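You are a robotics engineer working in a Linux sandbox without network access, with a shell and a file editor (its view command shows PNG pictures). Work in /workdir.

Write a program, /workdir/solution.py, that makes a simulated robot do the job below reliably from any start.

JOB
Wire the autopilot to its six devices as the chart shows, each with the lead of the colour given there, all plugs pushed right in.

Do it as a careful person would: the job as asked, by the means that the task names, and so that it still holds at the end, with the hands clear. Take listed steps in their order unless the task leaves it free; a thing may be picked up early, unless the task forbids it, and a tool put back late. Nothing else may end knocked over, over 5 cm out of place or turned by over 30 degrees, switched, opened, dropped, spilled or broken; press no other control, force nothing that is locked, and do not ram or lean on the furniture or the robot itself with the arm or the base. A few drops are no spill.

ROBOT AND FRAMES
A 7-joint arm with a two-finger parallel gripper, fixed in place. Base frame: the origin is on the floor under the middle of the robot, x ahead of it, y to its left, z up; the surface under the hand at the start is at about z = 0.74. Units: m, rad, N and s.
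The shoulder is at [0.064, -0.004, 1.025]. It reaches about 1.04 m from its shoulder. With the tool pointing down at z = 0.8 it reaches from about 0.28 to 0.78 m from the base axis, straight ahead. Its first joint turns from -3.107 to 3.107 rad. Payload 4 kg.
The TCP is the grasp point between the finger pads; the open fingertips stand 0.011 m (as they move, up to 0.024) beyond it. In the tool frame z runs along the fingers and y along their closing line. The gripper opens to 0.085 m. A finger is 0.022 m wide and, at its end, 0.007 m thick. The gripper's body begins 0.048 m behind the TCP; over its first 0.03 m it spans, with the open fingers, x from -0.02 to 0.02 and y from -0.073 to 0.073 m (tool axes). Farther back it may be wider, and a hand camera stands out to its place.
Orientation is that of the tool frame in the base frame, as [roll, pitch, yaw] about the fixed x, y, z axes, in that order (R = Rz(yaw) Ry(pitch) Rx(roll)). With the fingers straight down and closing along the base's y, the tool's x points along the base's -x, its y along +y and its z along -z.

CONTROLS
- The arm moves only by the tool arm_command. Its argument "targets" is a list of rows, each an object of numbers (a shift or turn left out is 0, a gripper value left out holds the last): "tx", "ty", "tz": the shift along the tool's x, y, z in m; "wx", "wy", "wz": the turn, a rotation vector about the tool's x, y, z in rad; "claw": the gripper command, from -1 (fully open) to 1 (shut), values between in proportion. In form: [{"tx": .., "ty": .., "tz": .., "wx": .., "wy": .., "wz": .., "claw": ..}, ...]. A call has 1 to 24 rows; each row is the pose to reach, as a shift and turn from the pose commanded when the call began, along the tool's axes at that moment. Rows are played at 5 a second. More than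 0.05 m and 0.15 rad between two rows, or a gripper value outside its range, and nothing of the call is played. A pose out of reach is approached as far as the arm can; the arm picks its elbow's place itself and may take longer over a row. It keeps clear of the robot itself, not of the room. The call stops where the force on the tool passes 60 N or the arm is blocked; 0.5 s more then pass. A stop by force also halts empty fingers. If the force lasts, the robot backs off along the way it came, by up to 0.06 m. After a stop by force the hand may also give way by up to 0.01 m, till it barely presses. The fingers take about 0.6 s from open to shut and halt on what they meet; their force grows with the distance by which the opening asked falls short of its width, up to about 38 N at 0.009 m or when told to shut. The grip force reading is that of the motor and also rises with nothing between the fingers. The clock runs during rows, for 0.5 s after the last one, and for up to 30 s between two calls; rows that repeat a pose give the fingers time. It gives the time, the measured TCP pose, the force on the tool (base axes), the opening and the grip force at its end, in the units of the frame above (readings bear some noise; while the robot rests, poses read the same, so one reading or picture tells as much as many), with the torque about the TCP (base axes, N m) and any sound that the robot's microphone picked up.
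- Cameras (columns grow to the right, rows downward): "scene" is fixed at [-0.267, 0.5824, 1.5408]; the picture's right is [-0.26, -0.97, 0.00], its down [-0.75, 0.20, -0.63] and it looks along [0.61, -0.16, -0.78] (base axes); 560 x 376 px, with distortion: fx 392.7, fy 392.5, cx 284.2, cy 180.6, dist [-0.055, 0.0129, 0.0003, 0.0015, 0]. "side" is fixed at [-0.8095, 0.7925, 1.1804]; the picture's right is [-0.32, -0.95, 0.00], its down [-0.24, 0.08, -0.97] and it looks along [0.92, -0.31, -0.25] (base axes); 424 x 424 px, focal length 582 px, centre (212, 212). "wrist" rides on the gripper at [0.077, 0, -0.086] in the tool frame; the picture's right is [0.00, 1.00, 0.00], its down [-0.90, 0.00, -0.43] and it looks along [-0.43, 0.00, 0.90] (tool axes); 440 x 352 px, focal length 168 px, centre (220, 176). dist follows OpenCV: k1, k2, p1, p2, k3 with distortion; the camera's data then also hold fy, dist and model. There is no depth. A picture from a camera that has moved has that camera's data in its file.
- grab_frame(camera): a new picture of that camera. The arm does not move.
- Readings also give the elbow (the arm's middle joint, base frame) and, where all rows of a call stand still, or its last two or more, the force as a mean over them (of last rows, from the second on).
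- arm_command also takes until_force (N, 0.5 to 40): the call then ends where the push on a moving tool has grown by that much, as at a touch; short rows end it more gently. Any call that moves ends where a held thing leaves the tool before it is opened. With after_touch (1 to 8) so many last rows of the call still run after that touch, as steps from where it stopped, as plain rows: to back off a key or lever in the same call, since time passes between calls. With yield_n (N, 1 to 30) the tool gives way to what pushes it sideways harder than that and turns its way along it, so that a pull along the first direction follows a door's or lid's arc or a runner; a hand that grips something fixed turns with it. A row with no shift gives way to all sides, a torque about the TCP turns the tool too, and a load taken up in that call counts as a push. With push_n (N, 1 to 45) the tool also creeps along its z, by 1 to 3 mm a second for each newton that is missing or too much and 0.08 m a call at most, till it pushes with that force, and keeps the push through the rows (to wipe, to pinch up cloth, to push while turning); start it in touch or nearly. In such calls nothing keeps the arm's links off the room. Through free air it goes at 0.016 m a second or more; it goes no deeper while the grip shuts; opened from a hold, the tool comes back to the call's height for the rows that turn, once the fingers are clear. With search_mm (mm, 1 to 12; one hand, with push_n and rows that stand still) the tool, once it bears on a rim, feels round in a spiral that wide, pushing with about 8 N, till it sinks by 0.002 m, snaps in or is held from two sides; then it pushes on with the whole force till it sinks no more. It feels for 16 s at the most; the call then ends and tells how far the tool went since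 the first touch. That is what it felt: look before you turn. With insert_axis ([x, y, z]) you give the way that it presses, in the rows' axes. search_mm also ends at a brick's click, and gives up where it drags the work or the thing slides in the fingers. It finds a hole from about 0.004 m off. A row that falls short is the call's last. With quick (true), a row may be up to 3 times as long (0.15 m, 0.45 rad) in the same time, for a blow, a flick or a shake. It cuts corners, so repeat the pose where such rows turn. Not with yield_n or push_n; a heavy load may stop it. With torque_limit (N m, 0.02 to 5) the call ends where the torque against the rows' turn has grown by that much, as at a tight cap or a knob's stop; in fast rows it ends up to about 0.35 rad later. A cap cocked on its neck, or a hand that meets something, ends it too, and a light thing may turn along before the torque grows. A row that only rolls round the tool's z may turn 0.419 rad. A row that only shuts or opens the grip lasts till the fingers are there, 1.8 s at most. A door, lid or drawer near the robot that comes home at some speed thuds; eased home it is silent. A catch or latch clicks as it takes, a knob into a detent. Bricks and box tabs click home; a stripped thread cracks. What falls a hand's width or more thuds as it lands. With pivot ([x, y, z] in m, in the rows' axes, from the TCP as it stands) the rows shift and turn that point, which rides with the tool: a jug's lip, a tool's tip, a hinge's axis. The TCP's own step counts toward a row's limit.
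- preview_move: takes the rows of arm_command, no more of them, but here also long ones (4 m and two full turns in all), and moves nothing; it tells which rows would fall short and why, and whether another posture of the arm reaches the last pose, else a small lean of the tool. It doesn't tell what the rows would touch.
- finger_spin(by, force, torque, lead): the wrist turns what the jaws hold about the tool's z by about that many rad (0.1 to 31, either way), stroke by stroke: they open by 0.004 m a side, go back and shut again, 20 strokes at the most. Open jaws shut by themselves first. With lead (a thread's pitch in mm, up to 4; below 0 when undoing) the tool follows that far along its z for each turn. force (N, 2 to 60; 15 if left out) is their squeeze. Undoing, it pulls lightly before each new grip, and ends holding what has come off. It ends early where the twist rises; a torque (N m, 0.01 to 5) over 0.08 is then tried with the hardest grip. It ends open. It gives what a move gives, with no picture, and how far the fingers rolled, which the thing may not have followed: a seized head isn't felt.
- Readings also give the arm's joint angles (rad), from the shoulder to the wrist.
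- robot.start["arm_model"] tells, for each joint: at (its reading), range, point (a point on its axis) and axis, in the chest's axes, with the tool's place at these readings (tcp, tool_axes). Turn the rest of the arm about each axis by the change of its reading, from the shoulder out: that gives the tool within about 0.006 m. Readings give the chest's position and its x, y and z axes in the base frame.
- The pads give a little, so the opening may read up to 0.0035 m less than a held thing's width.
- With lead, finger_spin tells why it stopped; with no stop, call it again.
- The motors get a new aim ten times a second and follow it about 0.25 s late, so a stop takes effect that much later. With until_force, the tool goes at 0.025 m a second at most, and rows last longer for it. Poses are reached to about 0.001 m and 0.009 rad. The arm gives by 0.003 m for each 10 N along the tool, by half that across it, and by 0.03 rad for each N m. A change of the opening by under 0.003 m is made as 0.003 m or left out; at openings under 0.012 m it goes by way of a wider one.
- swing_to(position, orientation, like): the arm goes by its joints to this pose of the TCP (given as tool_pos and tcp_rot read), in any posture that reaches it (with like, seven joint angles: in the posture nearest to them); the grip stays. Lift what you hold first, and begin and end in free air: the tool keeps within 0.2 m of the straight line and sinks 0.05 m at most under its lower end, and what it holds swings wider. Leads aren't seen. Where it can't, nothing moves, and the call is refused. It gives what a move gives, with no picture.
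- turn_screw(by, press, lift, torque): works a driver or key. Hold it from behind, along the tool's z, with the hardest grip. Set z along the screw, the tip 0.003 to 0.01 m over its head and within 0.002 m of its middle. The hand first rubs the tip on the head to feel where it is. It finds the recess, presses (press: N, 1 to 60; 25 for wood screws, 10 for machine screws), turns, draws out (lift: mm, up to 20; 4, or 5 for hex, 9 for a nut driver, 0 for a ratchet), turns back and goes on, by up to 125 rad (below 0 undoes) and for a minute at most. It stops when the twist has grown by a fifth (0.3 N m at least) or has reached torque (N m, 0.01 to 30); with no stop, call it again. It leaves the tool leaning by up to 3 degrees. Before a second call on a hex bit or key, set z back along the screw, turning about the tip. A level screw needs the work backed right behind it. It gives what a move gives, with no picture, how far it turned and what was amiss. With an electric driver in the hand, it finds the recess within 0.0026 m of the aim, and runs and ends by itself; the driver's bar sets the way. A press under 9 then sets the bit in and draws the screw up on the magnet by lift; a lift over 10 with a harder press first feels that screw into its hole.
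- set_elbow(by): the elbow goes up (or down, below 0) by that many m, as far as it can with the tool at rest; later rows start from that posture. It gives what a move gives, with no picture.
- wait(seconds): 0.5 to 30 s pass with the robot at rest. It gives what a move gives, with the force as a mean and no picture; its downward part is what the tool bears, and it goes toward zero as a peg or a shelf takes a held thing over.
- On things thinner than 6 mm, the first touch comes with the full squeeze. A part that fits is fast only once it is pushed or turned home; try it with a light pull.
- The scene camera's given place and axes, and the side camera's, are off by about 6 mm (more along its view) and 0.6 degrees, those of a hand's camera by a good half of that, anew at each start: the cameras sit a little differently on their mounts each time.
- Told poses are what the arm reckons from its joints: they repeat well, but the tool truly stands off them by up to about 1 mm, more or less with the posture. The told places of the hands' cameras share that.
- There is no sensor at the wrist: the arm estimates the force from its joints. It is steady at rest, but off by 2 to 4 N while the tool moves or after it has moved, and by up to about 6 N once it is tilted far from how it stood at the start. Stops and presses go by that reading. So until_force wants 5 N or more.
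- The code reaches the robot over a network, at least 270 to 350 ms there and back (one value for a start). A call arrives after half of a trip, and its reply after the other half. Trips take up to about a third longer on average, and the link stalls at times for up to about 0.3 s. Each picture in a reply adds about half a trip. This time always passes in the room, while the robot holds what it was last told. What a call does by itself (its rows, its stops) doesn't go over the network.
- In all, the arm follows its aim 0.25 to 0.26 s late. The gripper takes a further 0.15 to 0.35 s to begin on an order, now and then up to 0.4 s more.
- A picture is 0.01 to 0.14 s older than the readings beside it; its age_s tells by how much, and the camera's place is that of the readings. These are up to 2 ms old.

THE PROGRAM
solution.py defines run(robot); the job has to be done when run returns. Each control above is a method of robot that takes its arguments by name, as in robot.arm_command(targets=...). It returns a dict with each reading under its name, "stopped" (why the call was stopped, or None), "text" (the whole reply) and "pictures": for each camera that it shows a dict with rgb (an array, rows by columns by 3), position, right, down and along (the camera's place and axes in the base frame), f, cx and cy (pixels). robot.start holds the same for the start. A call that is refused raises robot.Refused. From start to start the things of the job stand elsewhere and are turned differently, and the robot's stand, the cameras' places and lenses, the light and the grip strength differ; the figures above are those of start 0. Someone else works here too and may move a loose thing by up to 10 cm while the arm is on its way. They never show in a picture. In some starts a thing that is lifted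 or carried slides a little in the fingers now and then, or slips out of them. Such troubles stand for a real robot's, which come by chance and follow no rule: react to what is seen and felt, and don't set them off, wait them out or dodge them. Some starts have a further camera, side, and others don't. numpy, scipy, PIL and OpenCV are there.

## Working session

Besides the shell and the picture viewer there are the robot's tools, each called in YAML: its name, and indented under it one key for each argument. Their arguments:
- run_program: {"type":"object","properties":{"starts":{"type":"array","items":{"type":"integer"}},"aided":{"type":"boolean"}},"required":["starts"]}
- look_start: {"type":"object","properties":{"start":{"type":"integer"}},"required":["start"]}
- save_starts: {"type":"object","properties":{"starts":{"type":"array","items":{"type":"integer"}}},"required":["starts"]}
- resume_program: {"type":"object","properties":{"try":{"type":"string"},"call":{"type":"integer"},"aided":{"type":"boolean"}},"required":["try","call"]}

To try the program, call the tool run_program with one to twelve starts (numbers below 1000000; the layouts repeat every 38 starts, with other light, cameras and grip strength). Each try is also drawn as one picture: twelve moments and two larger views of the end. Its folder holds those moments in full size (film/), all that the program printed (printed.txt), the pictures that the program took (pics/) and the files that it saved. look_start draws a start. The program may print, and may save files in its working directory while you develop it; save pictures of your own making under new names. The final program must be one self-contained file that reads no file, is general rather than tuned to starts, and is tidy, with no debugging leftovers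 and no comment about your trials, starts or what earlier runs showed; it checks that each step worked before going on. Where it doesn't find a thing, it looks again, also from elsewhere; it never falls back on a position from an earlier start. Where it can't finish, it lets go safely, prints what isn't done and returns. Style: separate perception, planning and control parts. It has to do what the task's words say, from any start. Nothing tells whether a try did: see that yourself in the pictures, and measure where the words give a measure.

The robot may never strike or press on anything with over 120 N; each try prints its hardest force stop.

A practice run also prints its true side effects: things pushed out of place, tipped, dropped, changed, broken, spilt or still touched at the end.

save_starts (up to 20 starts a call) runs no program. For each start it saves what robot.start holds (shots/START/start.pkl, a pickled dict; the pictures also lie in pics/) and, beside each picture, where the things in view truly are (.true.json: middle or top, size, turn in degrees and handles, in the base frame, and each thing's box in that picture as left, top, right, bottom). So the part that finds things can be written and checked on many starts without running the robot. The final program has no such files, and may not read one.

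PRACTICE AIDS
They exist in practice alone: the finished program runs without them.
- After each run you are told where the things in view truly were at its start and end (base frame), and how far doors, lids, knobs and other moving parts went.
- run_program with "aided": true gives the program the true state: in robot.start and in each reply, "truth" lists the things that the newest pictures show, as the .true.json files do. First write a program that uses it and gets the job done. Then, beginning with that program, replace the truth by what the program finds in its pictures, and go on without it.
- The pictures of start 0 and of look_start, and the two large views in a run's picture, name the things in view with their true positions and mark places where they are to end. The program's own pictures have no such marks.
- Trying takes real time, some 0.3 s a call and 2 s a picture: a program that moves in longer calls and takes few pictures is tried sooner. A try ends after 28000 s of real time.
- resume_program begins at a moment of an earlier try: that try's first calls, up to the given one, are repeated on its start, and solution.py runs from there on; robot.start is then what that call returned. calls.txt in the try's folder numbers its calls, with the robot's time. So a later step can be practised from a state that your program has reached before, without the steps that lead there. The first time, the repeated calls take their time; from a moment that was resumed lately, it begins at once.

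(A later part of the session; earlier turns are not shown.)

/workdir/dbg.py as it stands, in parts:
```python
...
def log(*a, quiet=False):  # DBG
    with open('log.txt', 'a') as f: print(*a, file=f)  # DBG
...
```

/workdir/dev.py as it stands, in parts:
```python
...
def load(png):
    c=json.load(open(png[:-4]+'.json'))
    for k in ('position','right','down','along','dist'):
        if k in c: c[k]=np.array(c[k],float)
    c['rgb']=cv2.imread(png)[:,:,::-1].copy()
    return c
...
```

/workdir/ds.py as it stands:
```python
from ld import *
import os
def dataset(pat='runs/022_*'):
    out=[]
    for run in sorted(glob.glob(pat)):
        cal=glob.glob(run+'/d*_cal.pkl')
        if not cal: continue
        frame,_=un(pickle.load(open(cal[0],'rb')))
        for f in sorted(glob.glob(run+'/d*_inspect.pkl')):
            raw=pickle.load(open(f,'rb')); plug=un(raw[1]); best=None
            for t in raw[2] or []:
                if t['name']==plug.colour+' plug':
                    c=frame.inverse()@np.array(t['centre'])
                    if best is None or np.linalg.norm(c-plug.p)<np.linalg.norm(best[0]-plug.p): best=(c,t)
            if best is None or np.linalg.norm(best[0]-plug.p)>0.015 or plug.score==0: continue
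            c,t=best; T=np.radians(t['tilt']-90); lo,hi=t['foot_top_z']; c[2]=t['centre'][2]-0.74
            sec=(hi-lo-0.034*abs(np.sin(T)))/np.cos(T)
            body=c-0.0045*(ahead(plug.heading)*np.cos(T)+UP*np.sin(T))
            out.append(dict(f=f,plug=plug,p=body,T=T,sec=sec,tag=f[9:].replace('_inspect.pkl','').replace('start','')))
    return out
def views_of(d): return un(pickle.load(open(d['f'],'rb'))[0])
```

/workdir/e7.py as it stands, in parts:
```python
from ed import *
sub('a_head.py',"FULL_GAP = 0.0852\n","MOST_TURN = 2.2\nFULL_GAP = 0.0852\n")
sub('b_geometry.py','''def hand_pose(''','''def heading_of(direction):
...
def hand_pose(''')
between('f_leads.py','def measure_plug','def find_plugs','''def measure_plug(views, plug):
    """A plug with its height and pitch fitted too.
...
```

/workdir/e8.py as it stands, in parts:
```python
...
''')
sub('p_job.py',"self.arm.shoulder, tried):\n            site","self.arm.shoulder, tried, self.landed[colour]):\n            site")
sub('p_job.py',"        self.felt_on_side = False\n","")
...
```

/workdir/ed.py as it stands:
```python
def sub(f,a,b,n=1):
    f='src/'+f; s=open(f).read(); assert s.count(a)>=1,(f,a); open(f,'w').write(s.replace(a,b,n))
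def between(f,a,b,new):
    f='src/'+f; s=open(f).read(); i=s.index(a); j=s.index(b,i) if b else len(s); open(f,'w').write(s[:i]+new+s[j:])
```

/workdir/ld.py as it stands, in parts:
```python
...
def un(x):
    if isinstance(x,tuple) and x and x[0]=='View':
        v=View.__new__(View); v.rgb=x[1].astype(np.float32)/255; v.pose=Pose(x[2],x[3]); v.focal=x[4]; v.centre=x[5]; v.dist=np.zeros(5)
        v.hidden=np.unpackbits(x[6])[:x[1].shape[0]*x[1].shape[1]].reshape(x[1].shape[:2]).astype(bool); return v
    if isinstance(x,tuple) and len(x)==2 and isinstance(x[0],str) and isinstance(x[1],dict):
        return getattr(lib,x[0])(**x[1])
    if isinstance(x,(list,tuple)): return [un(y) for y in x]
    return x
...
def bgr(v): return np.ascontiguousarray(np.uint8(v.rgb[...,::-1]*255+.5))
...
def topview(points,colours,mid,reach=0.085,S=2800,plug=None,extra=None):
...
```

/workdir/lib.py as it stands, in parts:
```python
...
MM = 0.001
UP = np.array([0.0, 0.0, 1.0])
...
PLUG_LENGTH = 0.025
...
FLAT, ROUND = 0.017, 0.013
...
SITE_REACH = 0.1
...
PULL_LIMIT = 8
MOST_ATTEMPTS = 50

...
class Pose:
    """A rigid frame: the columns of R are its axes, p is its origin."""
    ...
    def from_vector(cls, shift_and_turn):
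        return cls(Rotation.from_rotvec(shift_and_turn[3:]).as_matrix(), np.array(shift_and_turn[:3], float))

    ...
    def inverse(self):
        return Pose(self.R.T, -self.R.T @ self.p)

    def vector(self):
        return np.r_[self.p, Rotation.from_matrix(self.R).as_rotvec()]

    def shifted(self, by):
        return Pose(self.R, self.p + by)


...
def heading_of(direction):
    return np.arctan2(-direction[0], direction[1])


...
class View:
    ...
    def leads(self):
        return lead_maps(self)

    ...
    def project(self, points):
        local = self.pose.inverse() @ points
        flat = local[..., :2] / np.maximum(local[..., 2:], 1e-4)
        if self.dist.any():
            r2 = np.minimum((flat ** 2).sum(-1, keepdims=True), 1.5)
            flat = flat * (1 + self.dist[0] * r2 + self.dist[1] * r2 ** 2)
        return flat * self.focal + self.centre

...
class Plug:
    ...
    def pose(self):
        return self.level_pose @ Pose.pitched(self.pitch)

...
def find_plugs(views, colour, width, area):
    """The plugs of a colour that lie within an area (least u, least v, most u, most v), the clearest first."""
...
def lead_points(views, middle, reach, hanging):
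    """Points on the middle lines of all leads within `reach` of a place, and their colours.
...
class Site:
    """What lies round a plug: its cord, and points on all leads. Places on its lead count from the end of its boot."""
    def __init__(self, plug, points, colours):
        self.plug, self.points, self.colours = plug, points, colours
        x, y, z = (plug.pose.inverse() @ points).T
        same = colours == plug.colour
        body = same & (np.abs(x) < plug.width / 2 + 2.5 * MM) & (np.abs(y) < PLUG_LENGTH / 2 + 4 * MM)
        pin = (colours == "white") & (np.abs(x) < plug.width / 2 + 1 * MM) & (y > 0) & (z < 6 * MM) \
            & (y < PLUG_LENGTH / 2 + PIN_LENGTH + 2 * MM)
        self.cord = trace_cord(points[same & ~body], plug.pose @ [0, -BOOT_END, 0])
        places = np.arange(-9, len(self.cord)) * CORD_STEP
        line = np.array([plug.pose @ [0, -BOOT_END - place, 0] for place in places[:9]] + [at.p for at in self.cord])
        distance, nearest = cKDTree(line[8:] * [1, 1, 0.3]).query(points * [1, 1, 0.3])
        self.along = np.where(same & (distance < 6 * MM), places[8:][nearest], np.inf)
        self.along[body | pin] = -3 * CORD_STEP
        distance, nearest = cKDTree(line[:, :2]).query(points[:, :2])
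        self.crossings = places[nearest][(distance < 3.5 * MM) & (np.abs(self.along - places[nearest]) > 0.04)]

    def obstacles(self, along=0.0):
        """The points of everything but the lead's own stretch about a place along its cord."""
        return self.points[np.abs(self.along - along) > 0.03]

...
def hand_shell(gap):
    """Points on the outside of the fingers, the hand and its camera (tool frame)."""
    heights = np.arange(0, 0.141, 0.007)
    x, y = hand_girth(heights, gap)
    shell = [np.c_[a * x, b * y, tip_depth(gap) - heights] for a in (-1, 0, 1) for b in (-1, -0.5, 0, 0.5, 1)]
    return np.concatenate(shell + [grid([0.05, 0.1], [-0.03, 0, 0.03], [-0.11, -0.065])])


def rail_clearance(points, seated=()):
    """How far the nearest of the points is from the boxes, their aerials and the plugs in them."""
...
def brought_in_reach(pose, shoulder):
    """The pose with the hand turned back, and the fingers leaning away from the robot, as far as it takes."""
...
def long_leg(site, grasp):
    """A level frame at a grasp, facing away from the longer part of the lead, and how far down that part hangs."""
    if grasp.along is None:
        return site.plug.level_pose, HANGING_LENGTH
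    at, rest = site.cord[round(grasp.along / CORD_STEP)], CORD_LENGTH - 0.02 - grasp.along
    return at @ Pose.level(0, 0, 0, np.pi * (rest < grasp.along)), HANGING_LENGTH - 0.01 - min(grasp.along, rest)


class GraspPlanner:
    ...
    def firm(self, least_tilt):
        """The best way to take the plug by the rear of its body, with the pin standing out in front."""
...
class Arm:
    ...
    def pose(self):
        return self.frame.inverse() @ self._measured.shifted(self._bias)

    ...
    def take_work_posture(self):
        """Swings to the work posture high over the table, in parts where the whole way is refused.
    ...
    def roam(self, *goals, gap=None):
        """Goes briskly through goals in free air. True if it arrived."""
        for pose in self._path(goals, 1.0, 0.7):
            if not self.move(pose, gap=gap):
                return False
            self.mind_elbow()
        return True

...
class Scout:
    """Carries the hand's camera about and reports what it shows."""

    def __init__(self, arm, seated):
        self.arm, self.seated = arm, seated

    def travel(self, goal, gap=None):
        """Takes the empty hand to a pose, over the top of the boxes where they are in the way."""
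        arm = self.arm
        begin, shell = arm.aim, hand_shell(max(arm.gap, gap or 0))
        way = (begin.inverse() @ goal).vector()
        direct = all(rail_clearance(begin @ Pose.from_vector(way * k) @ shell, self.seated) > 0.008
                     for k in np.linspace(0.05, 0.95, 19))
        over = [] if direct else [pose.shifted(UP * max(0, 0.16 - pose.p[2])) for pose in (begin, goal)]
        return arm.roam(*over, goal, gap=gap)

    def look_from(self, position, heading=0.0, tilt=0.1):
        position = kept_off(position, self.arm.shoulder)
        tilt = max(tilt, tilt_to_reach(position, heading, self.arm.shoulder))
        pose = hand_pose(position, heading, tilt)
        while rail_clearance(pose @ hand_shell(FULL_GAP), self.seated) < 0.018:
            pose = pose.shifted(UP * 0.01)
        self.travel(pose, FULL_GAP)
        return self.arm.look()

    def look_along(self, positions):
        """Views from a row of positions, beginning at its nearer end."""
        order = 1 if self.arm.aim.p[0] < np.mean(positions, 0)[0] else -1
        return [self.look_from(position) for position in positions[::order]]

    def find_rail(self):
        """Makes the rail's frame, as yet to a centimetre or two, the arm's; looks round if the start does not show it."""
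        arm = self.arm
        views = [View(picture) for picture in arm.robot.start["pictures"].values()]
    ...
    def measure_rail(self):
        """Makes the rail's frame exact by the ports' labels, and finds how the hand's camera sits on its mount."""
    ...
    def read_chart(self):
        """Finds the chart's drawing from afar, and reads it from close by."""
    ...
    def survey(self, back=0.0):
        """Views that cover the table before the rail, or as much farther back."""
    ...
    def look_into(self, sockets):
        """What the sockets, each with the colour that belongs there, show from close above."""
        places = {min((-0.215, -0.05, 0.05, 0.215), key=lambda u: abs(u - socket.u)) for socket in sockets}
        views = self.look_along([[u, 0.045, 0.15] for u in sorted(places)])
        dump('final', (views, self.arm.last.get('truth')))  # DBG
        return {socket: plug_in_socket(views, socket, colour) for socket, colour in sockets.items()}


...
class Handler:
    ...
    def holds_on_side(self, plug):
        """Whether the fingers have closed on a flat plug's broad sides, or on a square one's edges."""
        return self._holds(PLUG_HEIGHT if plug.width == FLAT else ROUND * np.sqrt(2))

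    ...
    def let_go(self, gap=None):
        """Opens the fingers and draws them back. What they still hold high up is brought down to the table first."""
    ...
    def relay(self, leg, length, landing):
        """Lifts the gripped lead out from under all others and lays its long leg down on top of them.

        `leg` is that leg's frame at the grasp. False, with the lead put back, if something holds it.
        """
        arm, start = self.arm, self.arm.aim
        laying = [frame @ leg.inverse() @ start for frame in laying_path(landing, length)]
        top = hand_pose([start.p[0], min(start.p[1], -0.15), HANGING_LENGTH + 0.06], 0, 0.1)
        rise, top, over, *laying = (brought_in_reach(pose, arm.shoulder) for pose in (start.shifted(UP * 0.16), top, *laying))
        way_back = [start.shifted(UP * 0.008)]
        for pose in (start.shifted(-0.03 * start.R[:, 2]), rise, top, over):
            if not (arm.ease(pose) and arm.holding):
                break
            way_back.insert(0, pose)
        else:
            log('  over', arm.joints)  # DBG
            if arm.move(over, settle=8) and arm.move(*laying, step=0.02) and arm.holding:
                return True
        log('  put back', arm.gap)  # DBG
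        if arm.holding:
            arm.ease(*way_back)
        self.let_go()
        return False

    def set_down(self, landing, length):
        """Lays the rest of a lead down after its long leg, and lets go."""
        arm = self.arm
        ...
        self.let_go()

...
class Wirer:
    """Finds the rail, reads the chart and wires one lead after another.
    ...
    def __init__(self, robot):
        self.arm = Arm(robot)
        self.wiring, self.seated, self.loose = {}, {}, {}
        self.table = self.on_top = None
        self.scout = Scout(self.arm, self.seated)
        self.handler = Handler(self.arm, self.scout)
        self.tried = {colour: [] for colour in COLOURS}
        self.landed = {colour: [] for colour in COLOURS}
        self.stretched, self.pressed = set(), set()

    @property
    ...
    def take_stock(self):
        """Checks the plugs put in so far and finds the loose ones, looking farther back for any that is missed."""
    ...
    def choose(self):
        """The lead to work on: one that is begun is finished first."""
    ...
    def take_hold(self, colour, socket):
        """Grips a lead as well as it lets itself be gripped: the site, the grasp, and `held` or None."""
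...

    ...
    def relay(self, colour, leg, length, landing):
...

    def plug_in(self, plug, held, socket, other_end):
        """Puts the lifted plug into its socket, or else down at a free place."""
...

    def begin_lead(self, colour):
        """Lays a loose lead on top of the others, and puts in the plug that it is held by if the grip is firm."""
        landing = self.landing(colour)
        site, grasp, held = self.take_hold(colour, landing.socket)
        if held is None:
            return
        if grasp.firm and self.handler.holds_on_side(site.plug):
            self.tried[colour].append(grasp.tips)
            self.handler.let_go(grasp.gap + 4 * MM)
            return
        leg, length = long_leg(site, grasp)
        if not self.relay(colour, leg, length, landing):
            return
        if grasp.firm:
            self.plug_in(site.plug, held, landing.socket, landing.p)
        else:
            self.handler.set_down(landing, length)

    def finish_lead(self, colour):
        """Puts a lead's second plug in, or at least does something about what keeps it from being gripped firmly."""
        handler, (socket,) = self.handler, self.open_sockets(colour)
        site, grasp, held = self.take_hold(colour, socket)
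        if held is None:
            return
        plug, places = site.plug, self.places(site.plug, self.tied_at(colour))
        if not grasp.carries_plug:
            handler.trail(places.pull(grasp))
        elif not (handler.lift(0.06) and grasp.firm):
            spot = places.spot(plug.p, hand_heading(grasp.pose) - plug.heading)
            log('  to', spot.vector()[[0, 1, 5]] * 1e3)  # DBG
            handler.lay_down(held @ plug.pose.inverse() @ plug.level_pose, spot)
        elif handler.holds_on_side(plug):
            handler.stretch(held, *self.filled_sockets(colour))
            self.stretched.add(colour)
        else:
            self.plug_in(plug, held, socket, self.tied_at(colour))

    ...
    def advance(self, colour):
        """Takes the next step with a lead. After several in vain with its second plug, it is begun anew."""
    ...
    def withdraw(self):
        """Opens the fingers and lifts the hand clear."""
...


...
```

View /workdir/v/a.png

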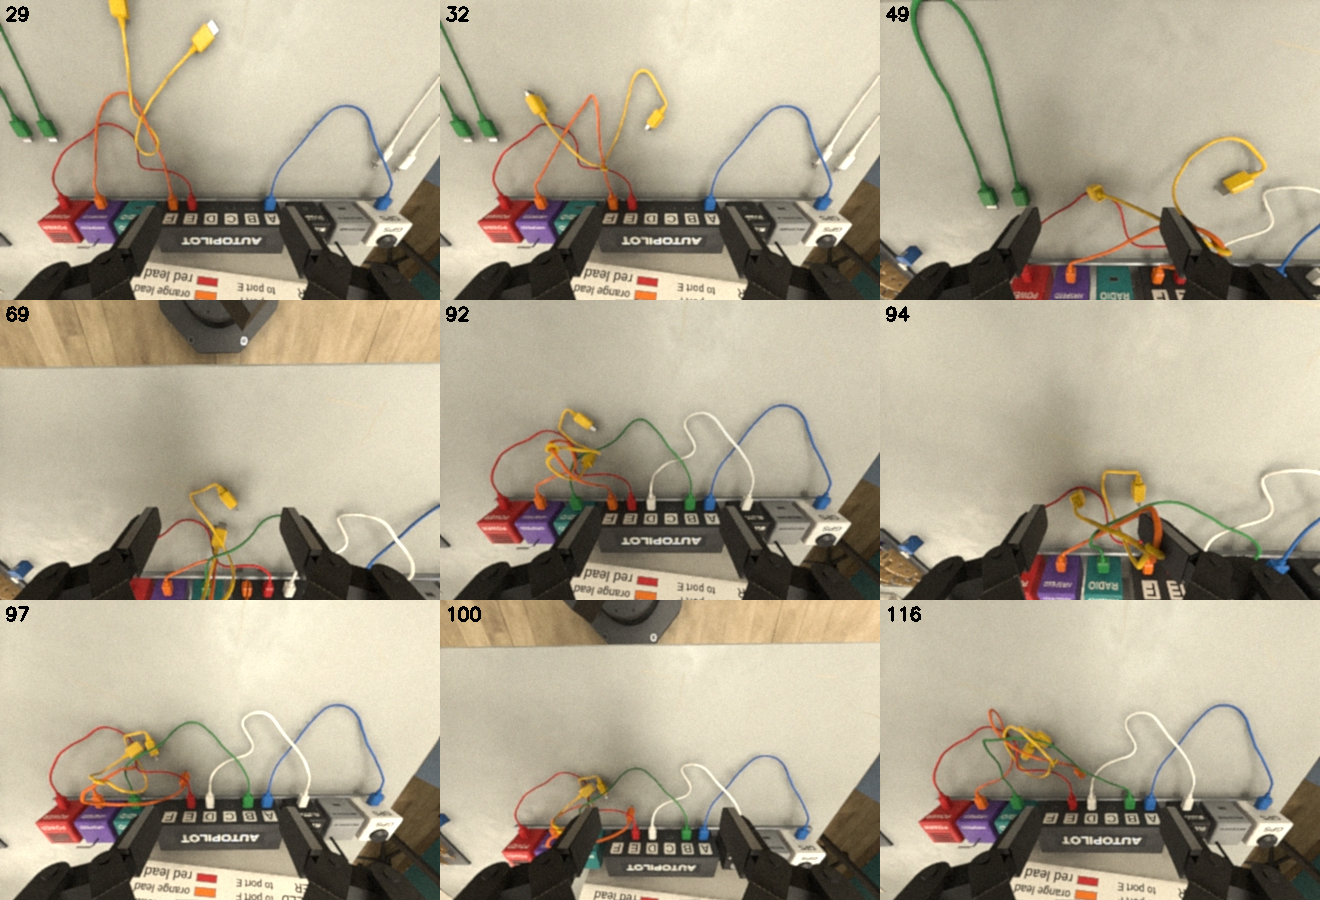

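```bash
cd /workdir && for s in 50 78 111 96; do python3 lg.py 031_start$s f; done | cut -c1-200
```

```text
031_start50 .a..aaeUSUaaaUaa..a.r..r.a... 2251s attempts 29
   151s blueB #8 -123,-189,6 h-1.6 f101.0 body-0 0.7 gap16.8 to -113,-150 h-1.2
   405s whiteB #20 -190,-195,7 h1.5 p-2 f3.8 body0 0.8 gap12.8 to -150,-210 h1.2
   459s whiteB #23 -168,-215,6 h1.6 s0.00 f100.0 cord0 1.2 gap1.2 to -128,-180 h0.0
   513s whiteB #25 -138,-185,6 h0.3 s0.00 f100.0 cord0 1.1 gap0.0
   553s whiteB L(-150,-210 > c0.0)  pop unplug [-0.2  1.   1.3] 0.0133 before | 2.4/6 4.2/12 9.2/25 OK
   656s whiteB #29 -141,-209,8 h0.8 p-9 f0.0 gap18.3 ! stretch [ 1.83  0.39 -1.54] [ 4.9  2.4 -3.8]
   746s whiteB L(60,-210 < c0.3)  pop unplug [-0.1  3.1  0.5] 0.0133 before | 2.3/7 4.2/13 9.1/25 OK
   842s whiteB #34 32,-237,9 h-2.1 p-11 f100.2 body0 0.5 gap12.8 to 62,-210 h-0.8
   904s whiteB #37 43,-236,9 h-2.1 p-10 f100.9 body0 0.5 gap12.8 to 63,-200 h-0.9
   967s whiteB #40 44,-222,9 h-2.0 p-14 f100.0 b0.2 body0 0.4 gap13.3 to 74,-190 h-0.9
   1029s whiteB L(-210,-180 > c0.4)  pop unplug [0.7 1.3 0.2] 0.0128 before | 2.6/8 4.5/13 9.5/26 OK
   1123s whiteB #45 -203,-152,6 h1.4 f13.4 body-8 1.1 gap13.3 to -203,-190 h1.2
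   1174s whiteB #48 -214,-189,9 h1.4 p-14 f12.4 body0 0.4 gap13.3 to -174,-200 h0.6
   1404s yellowB #59 -230,-180,6 h1.3 f10.1 b1.0 body-0 2.0 gap17.1 to -280,-100 h1.2
   1527s greenA L(-60,-200 > c0.0) #66 285,-49,6 h0.1 f6.3 b1.0 #67 243,-53,6 h0.1 f7.3 b1.0 cord25 2.2 gap2.9
   1815s orangeA L(0,-150 > c0.2) #77 -89,-148,6 h-1.1 s0.57 f22.2 b1.0 #78 -82,-87,10 h-0.9 p-15 f20.1 b1.0 cord50 2.5 gap1.7
   2030s orangeB #84 54,-200,6 h2.6 f100.0 body-0 0.4 gap13.3 to 54,-160 h1.5
031_start78 .....a...rr4.ggg.a. 1507s attempts 19
   501s whiteB #24 -186,-187,7 h1.5 p-5 f11.9 body0 0.7 gap13.1 to -146,-210 h1.2
   811s greenA L(-50,-210 > c0.0) #39 213,-105,6 h-0.4 f20.2 b1.0 #40 253,-120,6 h-0.4 f25.7 b1.0 cord30 2.3 gap2.9
   920s redA L(280,-170 < c0.0) #42 187,-220,6 h-0.2 f25.2 b1.0 #43 134,-240,6 h-0.1 f8.7 b1.0 cord40 2.4 gap2.4
   1020s redA L(40,-160 > c0.0) #45 -14,-175,10 h1.9 f2.5 before | 1.1/8 1.2/19 | 3.5/7 3.9/15 6.5/30 7.1/30 | 7.0/-4 7.0/5 | 4.7/4 7.0/9 12.2/24 OK
   1219s greenA L(100,-210 < c0.6) #53 239,-237,6 h-2.6 f0.0 gap13.1
   1273s greenA L(150,-210 < c0.7) #56 87,-221,6 h1.1 s0.41 f0.0 gap1.9
   1310s greenA L(150,-210 < c0.7) #59 74,-213,6 h1.0 s0.41 f0.0 gap1.9
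   1452s greenB #66 22,-219,9 h3.0 p12 f100.0 body-0 0.4 gap12.8 to 32,-180 h1.3
031_start111 ..........rg.SUaSU. 1553s attempts 19
   894s blueA L(-290,-210 > c0.0) #44 -175,-94,6 h-0.4 f21.6 b1.0 #45 -134,-112,6 h-0.3 f25.8 b1.0 cord25 2.2 gap2.8
   986s blueA L(-110,-210 < c0.0) #47 29,-200,13 h-1.1 p-11 f2.5 gap13.2
   1135s blueB #55 -289,-182,6 h0.6 f0.0 gap13.2 F ! stretch [-11.98   3.36 -10.3 ] [-4.2   1.21 -2.3 ]
   1231s blueB L(-110,-210 < c0.0)  pop unplug [0.3 0.3 1.2] 0.0172 before | 3.8/6 5.4/13 10.7/23 OK
   1321s blueB #60 -119,-180,10 h-3.0 p17 f100.0 body-1 0.4 gap16.8 to -159,-180 h-1.2
   1376s blueB #63 -145,-176,6 h-1.0 f0.0 gap12.8 F ! stretch [-11.35   3.25  -9.63] [-2.89  1.91 -0.3 ]
   1461s blueB L(-250,-210 > c0.0)  pop unplug [1.5 0.1 1.2] 0.0172 before | 2.4/8 4.2/13 8.6/26 OK
031_start96 ..........r.gaSUSU. 1497s attempts 19
   855s blueA L(-110,-210 < c0.0) #45 -155,-69,6 h0.7 f25.4 b1.0 #46 -116,-56,6 h0.6 f4.9 b0.8 cord70 2.8 gap2.0
   1046s blueB #52 -245,-189,12 h0.9 f2.5 gap20.8
   1082s blueB #55 -245,-187,12 h0.8 f4.5 body-8 0.6 gap20.8 to -215,-160 h0.8 F
   1130s blueB #58 -213,-158,11 h0.6 f2.5 b1.0 gap13.3 F ! stretch [-8.83  1.93 -8.6 ] [-3.54  0.84 -2.5 ]
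   1219s blueB L(-290,-210 > c0.4)  pop unplug [-1.21  1.9   0.4 ] 0.0172 before | 2.7/7 4.5/14 9.7/28 OK
   1310s blueB #63 -265,-236,9 h1.9 p14 f0.0 gap12.7 F ! stretch [-11.13   2.16  -9.7 ] [-3.61  1.19 -1.1 ]
   1408s blueB L(-290,-170 > c0.8)  pop unplug [0.21 1.63 0.7 ] 0.0172 before | 2.5/8 4.6/15 9.6/29 OK
```

```bash
cd /workdir && cat > t55.py <<'E'
from ds import *
ims=[]
for a in sys.argv[1:]:
    run,n=a.split(':'); views,plug,_=load('031_start'+run,int(n)); row=[];row2=[]
    for v in views:
        x,y=np.int32(v.project(plug.p))
        cut=lambda im:cv2.resize(cv2.copyMakeBorder(im,100,100,100,100,0)[y+100-50:y+100+50,x+100-60:x+100+60],None,fx=2,fy=2,interpolation=cv2.INTER_CUBIC)
        row.append(cut(bgr(v))); row2.append(cut(cv2.cvtColor(np.uint8(np.nan_to_num(v.leads['white'],nan=.3)*255),cv2.COLOR_GRAY2BGR)))
    cv2.putText(row[0],a,(5,20),0,.6,(0,0,0),2); ims.append(np.hstack(row+row2))
cv2.imwrite('v/a.png',np.vstack(ims))
E
python3 t55.py 50:23 50:25 50:45 50:48 78:24
```

```text
(no output)
```

View /workdir/v/a.png

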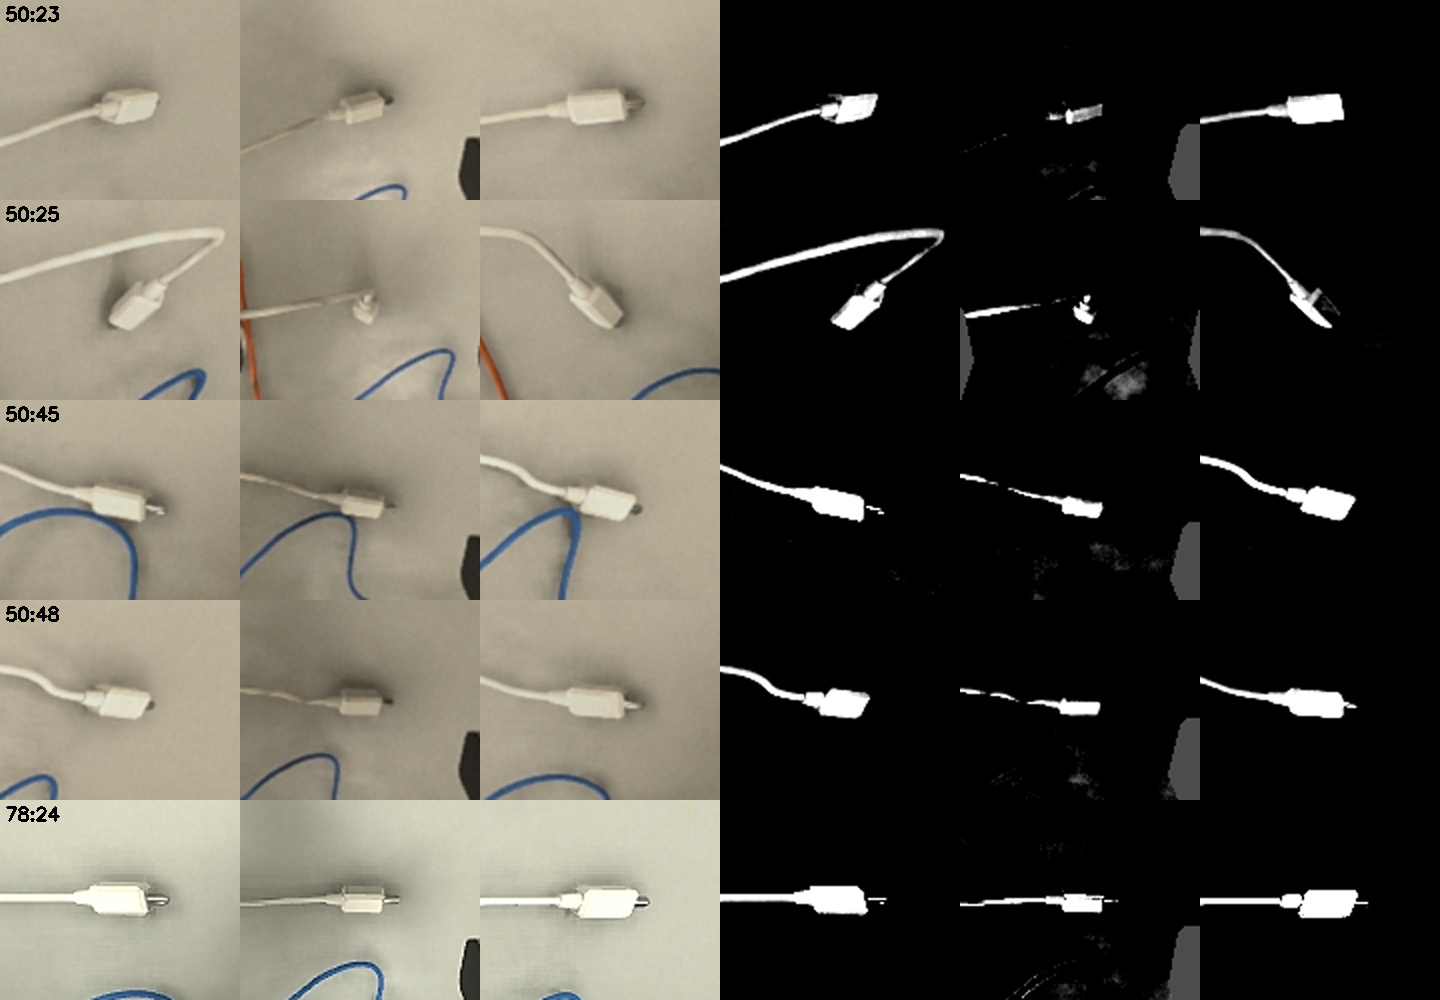

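```bash
cd /workdir && cat > t56.py <<'E'
from ds import *
ims=[]
for a in sys.argv[1:]:
    run,n=a.split(':'); views,plug,_=load('031_start'+run,int(n))
    u,v,_=plug.p; print(a,plug.p*1e3,round(plug.heading,2),round(plug.score,2),[(p.p*1e3,round(p.heading,2),round(p.score,2)) for p in find_plugs(views,'white',ROUND,(u-.06,v-.06,u+.06,v+.06))])
    pts,cols=lead_points(views,plug.p,SITE_REACH,['white'])
    site=Site(plug,pts,cols); ob=site.obstacles(0); loc=plug.pose.inverse()@ob
    near=loc[(np.abs(loc[:,0])<.022)&(np.abs(loc[:,1])<.03)]; print(len(site.cord),near*1e3)
    frame,_=un(pickle.load(open(glob.glob(f'runs/031_start{run}/d*_cal.pkl')[0],'rb')))
    sh=frame.inverse()@np.array([.064,-.004,1.025]); print('shoulder',sh,'turn',plug.heading-heading_of(plug.p-sh))
    ims.append(topview(pts,cols,plug.p,0.05,2800,plug))
cv2.imwrite('v/a.png',np.hstack(ims))
E
python3 t56.py 50:23 50:25 50:48 78:24 50:20; grep -B12 d023_inspect runs/031_start50/log.txt | grep white
```

```text
50:23 [-168.42 -215.17    6.5 ] 1.55 0.0 [(array([-176.4 , -213.57,    6.5 ]), 1.77, 0.35)]
7 [[ -2.17 -17.05  19.5 ]]
shoulder [ 0.14 -0.51  0.28] turn 0.7296463519956888
50:25 [-137.65 -184.7     6.5 ] 0.31 0.0 []
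5 []
shoulder [ 0.14 -0.51  0.28] turn -0.4135839237106581
50:48 [-213.95 -189.03    9.41] 1.39 0.68 [(array([-212.23, -188.19,    6.5 ]), 1.47, 0.56)]
18 [[ 10.1    7.58  -5.7 ]
 [ 10.37   6.15  -6.07]
 [  9.16   4.46  -6.51]
 [ 10.64   4.72  -6.44]
 [  9.43   3.03  -6.87]
 [  9.7    1.6   -7.24]
 [ -7.85 -17.61  17.75]
 [ -7.58 -19.29  18.35]
 [ -6.11 -17.78  13.58]
 [ -4.63 -16.52   9.77]
 [ -5.84 -18.71  11.27]
 [ -5.84 -19.96  16.12]
 [ -5.57 -19.89   9.94]]
shoulder [ 0.14 -0.51  0.28] turn 0.5431638611940022
78:24 [-186.21 -186.92    7.46] 1.47 0.65 [(array([-186.05, -187.91,    6.5 ]), 1.57, 0.65), (array([-149.1 , -192.35,    6.5 ]), -1.81, 0.38)]
18 [[ 9.21  3.83 -5.18]
 [ 9.36  2.34 -5.29]
 [-9.9  -2.92 18.37]
 [ 9.5   0.85 -5.41]
 [-9.76 -4.56 20.24]
 [-9.61 -6.05 20.13]]
shoulder [ 0.04 -0.58  0.28] turn 0.9423843816377804
50:20 [-189.9  -194.86    7.04] 1.51 0.64 [(array([-189.91, -194.73,    6.5 ]), 1.52, 0.63)]
14 [[ 9.24  4.78 -4.84]
 [ 9.33  3.29 -4.9 ]
 [10.83  3.38 -4.9 ]
 [ 9.42  1.79 -4.97]
 [10.92  1.88 -4.97]
 [ 9.51  0.3  -5.04]
 [ 9.6  -1.2  -5.1 ]]
shoulder [ 0.14 -0.51  0.28] turn 0.6893701141931159
   white [(array([-168.42, -215.17]), 1.55, 0.73)]
== 459s white 1 1
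```

```bash
cd /workdir && python3 - <<'E'
from ed import *
sub('f_leads.py','(np.abs(x) < plug.width / 2 + 2.5 * MM) & (np.abs(y) < PLUG_LENGTH / 2 + 4 * MM)','(np.abs(x) < plug.width / 2 + 4.5 * MM) & (np.abs(y) < PLUG_LENGTH / 2 + 4 * MM)')
sub('a_head.py','MOST_ATTEMPTS = 50','MOST_ATTEMPTS = 60')
between('p_job.py','    """Carries the hand\'s camera about','    def look_from','''    """Carries the hand's camera about and reports what it shows.

    It is `wary` once a cord may be standing up from the table, where a hand that goes sideways could catch it.
    """

    def __init__(self, arm, seated):
        self.arm, self.seated = arm, seated
        self.wary = False

    def travel(self, goal, gap=None):
        """Takes the empty hand to a pose, over the top of whatever may be in the way. True if it arrived."""
        arm = self.arm
        begin, shell = arm.aim, hand_shell(max(arm.gap, gap or 0))
        way = (begin.inverse() @ goal).vector()
        clear = all(rail_clearance(begin @ Pose.from_vector(way * k) @ shell, self.seated) > 0.008
                    for k in np.linspace(0.05, 0.95, 19))
        height = 0.23 if self.wary else 0 if clear else 0.16
        over = [brought_in_reach(pose.shifted(UP * (height - pose.p[2])), arm.shoulder)
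                for pose in (begin, goal) if pose.p[2] < height]
        arrived = arm.roam(*over, goal, gap=gap)
        if not arrived and not self.wary: log('! wary')  # DBG
        self.wary |= not arrived
        return arrived

''')
sub('p_job.py','''        log('  put back', arm.gap)  # DBG
''','''        log('  put back', arm.gap)  # DBG
        self.scout.wary = True
''')
between('p_job.py','    def begin_lead','    def finish_lead','''    def begin_lead(self, colour):
        """Lays a loose lead on top of the others, and puts in the plug that it is held by if the grip is firm.

        A plug that proves to lie on its side is left once, so that the other one gets its turn.
        """
        landing = self.landing(colour)
        site, grasp, held = self.take_hold(colour, landing.socket)
        if held is None:
            return
        on_side = grasp.firm and self.handler.holds_on_side(site.plug)
        if on_side and colour not in self.left_on_side:
            self.left_on_side.add(colour)
            self.tried[colour].append(grasp.tips)
            self.handler.let_go(grasp.gap + 4 * MM)
            return
        self.left_on_side.discard(colour)
        leg, length = long_leg(site, grasp)
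        if not self.relay(colour, leg, length, landing):
            return
        if grasp.firm and not on_side:
            self.plug_in(site.plug, held, landing.socket, landing.p)
        else:
            self.handler.set_down(landing, length)

''')
sub('p_job.py','        self.stretched, self.pressed = set(), set()\n','        self.left_on_side, self.stretched, self.pressed = set(), set(), set()\n')
E
cat > x10.py <<'E'

def run(robot):
    w = Wirer(robot)
    w.scout.find_rail(); w.arm.take_work_posture(); w.wiring = w.scout.read_chart(); w.scout.measure_rail()
    w.scout.wary = True
    for k in range(3):
        w.take_stock(); w.advance(w.choose())
    log('== 0s final 0 0', {s.name: round(p.score, 2) for s, p in w.scout.look_into(w.colour_of).items()})
    w.scout.survey(back=0.08)
    w.withdraw()
E
cat dbg.py x10.py > main.tmp; ./mk.sh main.tmp; python3 chk.py; grep -v '# DBG$' lib.py | awk 'length>120{print FNR": "length}' | tr '\n' ' '
```

```text
undefined set()
unused set()
attrs? set()
189: 126 628: 121 633: 128 668: 122 727: 121 816: 125 853: 122 902: 122 904: 121 968: 122 988: 122 1272: 122 1325: 125 1418: 126 1463: 121 
```

run_program:
  starts: [27,17,12,32,26]
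  aided: true

```text
start 27: the program ran to its end; ended at 448 s after 245 calls; force stops 0; side effects: none; picture: runs/032_start27/film.png
truly, at the start (base frame, m): blue lead middle [0.261, 0.426, 0.742]; blue plug middle [0.352, 0.497, 0.746], turned -42.0 degrees; blue plug middle [0.32, 0.524, 0.746], turned -39.0 degrees; yellow lead middle [0.346, 0.374, 0.744]; yellow plug middle [0.445, 0.422, 0.747], turned -51.0 degrees; yellow plug middle [0.431, 0.457, 0.746], turned -55.0 degrees; white lead middle [0.174, 0.492, 0.742]; white plug middle [0.27, 0.556, 0.746], turned -46.0 degrees; white plug middle [0.241, 0.586, 0.746], turned -46.0 degrees; green lead middle [0.467, 0.232, 0.742]; green plug middle [0.563, 0.295, 0.746], turned -67.0 degrees; green plug middle [0.58, 0.257, 0.746], turned -67.0 degrees; orange lead middle [0.306, 0.503, 0.743]; orange plug middle [0.342, 0.606, 0.746], turned -38.0 degrees; orange plug middle [0.385, 0.595, 0.746], turned -30.0 degrees; red lead middle [0.431, 0.371, 0.742]
truly, at the end (base frame, m): blue lead middle [0.261, 0.426, 0.742]; blue plug middle [0.352, 0.497, 0.746], turned -42.0 degrees; blue plug middle [0.32, 0.524, 0.746], turned -39.0 degrees; yellow lead middle [0.348, 0.373, 0.742]; yellow plug middle [0.447, 0.423, 0.746], turned -54.0 degrees; yellow plug middle [0.433, 0.452, 0.746], turned -47.0 degrees; white lead middle [0.174, 0.492, 0.742]; white plug middle [0.27, 0.556, 0.746], turned -46.0 degrees; white plug middle [0.241, 0.586, 0.746], turned -46.0 degrees; green lead middle [0.446, 0.428, 0.767]; green plug middle [0.581, 0.426, 0.776], turned 134.0 degrees; green plug middle [0.439, 0.568, 0.776], turned -44.0 degrees; orange lead middle [0.306,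 0.503, 0.743]; orange plug middle [0.342, 0.606, 0.746], turned -38.0 degrees; orange plug middle [0.385, 0.595, 0.746], turned -30.0 degrees; red lead middle [0.552, 0.272, 0.76]

start 17: the program ran to its end; ended at 420 s after 230 calls; force stops 0; side effects: none; picture: runs/032_start17/film.png
truly, at the start (base frame, m): blue lead middle [0.395, -0.315, 0.742]; blue plug middle [0.488, -0.382, 0.746], turned -117.0 degrees; blue plug middle [0.505, -0.344, 0.746], turned -121.0 degrees; yellow lead middle [0.322, -0.496, 0.742]; yellow plug middle [0.412, -0.567, 0.746], turned -118.0 degrees; yellow plug middle [0.432, -0.53, 0.746], turned -118.0 degrees; white lead middle [0.521, -0.264, 0.742]; white plug middle [0.615, -0.333, 0.746], turned -116.0 degrees; white plug middle [0.633, -0.295, 0.746], turned -116.0 degrees; green lead middle [0.072, -0.575, 0.743]; green plug middle [0.189, -0.58, 0.746], turned -102.0 degrees; green plug middle [0.175, -0.62, 0.747], turned -103.0 degrees; orange lead middle [0.45, -0.365, 0.743]; orange plug middle [0.554, -0.425, 0.746], turned -131.0 degrees; orange plug middle [0.517, -0.451, 0.746], turned -123.0 degrees; red lead middle [0.187, -0.626, 0.742]
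truly, at the end (base frame, m): blue lead middle [0.52, -0.346, 0.757]; blue plug middle [0.521, -0.486, 0.776], turned -135.0 degrees; blue plug middle [0.659, -0.348, 0.776], turned -135.0 degrees; yellow lead middle [0.479, -0.3, 0.75]; yellow plug middle [0.346, -0.377, 0.746], turned 144.0 degrees; yellow plug middle [0.613, -0.394, 0.776], turned -135.0 degrees; white lead middle [0.521, -0.265, 0.742]; white plug middle [0.615, -0.333, 0.746], turned -116.0 degrees; white plug middle [0.633, -0.295, 0.746], turned -116.0 degrees; green lead middle [0.072, -0.575, 0.743]; green plug middle [0.189, -0.58, 0.746], turned -102.0 degrees; green plug middle [0.175, -0.62, 0.747], turned -103.0 degrees; orange lead middle [0.465, -0.348, 0.742]; orange plug middle [0.553, -0.426, 0.746], turned -141.0 degrees; orange plug middle [0.515, -0.449, 0.746], turned -139.0 degrees; red lead middle [0.187, -0.626, 0.742]

start 12: the program ran to its end; ended at 371 s after 214 calls; force stops 0; side effects: none; picture: runs/032_start12/film.png
truly, at the start (base frame, m): blue lead middle [0.429, 0.382, 0.743]; blue plug middle [0.517, 0.31, 0.746], turned -116.0 degrees; blue plug middle [0.539, 0.346, 0.746], turned -119.0 degrees; yellow lead middle [0.423, 0.123, 0.743]; yellow plug middle [0.498, 0.038, 0.746], turned -125.0 degrees; yellow plug middle [0.526, 0.07, 0.746], turned -125.0 degrees; white lead middle [0.354, 0.404, 0.743]; white plug middle [0.477, 0.424, 0.747], turned -64.0 degrees; white plug middle [0.43, 0.489, 0.746], turned -61.0 degrees; green lead middle [0.412, -0.136, 0.742]; green plug middle [0.521, -0.102, 0.746], turned -83.0 degrees; green plug middle [0.526, -0.144, 0.746], turned -84.0 degrees; orange lead middle [0.405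, 0.178, 0.743]; orange plug middle [0.517, 0.199, 0.746], turned -87.0 degrees; orange plug middle [0.518, 0.157, 0.746], turned -93.0 degrees; red lead middle [0.434, -0.01, 0.742]
truly, at the end (base frame, m): blue lead middle [0.472, 0.319, 0.767]; blue plug middle [0.562, 0.42, 0.776], turned -90.0 degrees; blue plug middle [0.562, 0.225, 0.776], turned 90.0 degrees; yellow lead middle [0.423, 0.123, 0.743]; yellow plug middle [0.498, 0.038, 0.746], turned -125.0 degrees; yellow plug middle [0.526, 0.07, 0.746], turned -125.0 degrees; white lead middle [0.383, 0.363, 0.742]; white plug middle [0.519, 0.342, 0.747], turned -84.0 degrees; white plug middle [0.431, 0.489, 0.746], turned -38.0 degrees; green lead middle [0.412, -0.136, 0.742]; green plug middle [0.521, -0.102, 0.746], turned -83.0 degrees; green plug middle [0.526, -0.144, 0.746], turned -84.0 degrees; orange lead middle [0.405, 0.178, 0.743]; orange plug middle [0.517, 0.199, 0.746], turned -87.0 degrees; orange plug middle [0.518, 0.157, 0.746], turned -93.0 degrees; red lead middle [0.434, -0.01, 0.742]

start 32: the program ran to its end; ended at 432 s after 244 calls; force stops 0; side effects: none; picture: runs/032_start32/film.png
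truly, at the start (base frame, m): blue lead middle [0.372, 0.083, 0.742]; blue plug middle [0.477, 0.123, 0.746], turned -62.0 degrees; blue plug middle [0.46, 0.161, 0.746], turned -57.0 degrees; yellow lead middle [0.406, -0.121, 0.743]; yellow plug middle [0.514, -0.082, 0.746], turned -60.0 degrees; yellow plug middle [0.492, -0.046, 0.746], turned -60.0 degrees; white lead middle [0.434, 0.177, 0.742]; white plug middle [0.551, 0.18, 0.746], turned -56.0 degrees; white plug middle [0.527, 0.215, 0.746], turned -56.0 degrees; green lead middle [0.347, -0.331, 0.742]; green plug middle [0.45, -0.28, 0.746], turned -74.0 degrees; green plug middle [0.461, -0.32, 0.746], turned -74.0 degrees; orange lead middle [0.392, 0.02, 0.742]; orange plug middle [0.496, 0.071, 0.746], turned -72.0 degrees; orange plug middle [0.507, 0.029, 0.746], turned -79.0 degrees; red lead middle [0.358, -0.101, 0.744]
truly, at the end (base frame, m): blue lead middle [0.462, 0.173, 0.756]; blue plug middle [0.562, 0.075, 0.776], turned -91.0 degrees; blue plug middle [0.562, 0.27, 0.776], turned -90.0 degrees; yellow lead middle [0.406, -0.121, 0.743]; yellow plug middle [0.514, -0.082, 0.746], turned -60.0 degrees; yellow plug middle [0.492, -0.046, 0.746], turned -60.0 degrees; white lead middle [0.461, 0.037, 0.759]; white plug middle [0.387, 0.161, 0.746], turned 168.0 degrees; white plug middle [0.562, -0.027, 0.776], turned -90.0 degrees; green lead middle [0.347, -0.331, 0.742]; green plug middle [0.45, -0.28, 0.746], turned -74.0 degrees; green plug middle [0.461, -0.32, 0.746], turned -74.0 degrees; orange lead middle [0.392, 0.02, 0.742]; orange plug middle [0.496, 0.071, 0.746], turned -72.0 degrees; orange plug middle [0.507, 0.029, 0.746], turned -79.0 degrees; red lead middle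 [0.358, -0.101, 0.744]

start 26: the program ran to its end; ended at 434 s after 242 calls; force stops 0; side effects: none; picture: runs/032_start26/film.png
truly, at the start (base frame, m): blue lead middle [0.334, 0.34, 0.742]; blue plug middle [0.412, 0.425, 0.746], turned -38.0 degrees; blue plug middle [0.376, 0.445, 0.746], turned -30.0 degrees; yellow lead middle [0.552, 0.173, 0.742]; yellow plug middle [0.624, 0.262, 0.746], turned -29.0 degrees; yellow plug middle [0.587, 0.282, 0.746], turned -29.0 degrees; white lead middle [0.305, 0.453, 0.742]; white plug middle [0.405, 0.512, 0.746], turned -49.0 degrees; white plug middle [0.377, 0.544, 0.746], turned -49.0 degrees; green lead middle [0.665, 0.047, 0.742]; green plug middle [0.757, 0.116, 0.746], turned -64.0 degrees; green plug middle [0.776, 0.078, 0.746], turned -64.0 degrees; orange lead middle [0.419, 0.33, 0.742]; orange plug middle [0.509, 0.404, 0.746], turned -63.0 degrees; orange plug middle [0.527, 0.364, 0.746], turned -61.0 degrees; red lead middle [0.586, 0.096, 0.742]
truly, at the end (base frame, m): blue lead middle [0.377, 0.334, 0.752]; blue plug middle [0.521, 0.415, 0.776], turned -45.0 degrees; blue plug middle [0.236, 0.417, 0.746], turned 41.0 degrees; yellow lead middle [0.552, 0.173, 0.742]; yellow plug middle [0.624, 0.262, 0.746], turned -29.0 degrees; yellow plug middle [0.587, 0.282, 0.746], turned -29.0 degrees; white lead middle [0.469, 0.332, 0.766]; white plug middle [0.475, 0.461, 0.776], turned -45.0 degrees; white plug middle [0.593, 0.343, 0.776], turned 135.0 degrees; green lead middle [0.665, 0.047, 0.742]; green plug middle [0.757, 0.116, 0.746], turned -64.0 degrees; green plug middle [0.776, 0.078, 0.746], turned -64.0 degrees; orange lead middle [0.422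, 0.323, 0.742]; orange plug middle [0.508, 0.402, 0.746], turned -53.0 degrees; orange plug middle [0.527, 0.364, 0.746], turned -61.0 degrees; red lead middle [0.586, 0.096, 0.742]
```

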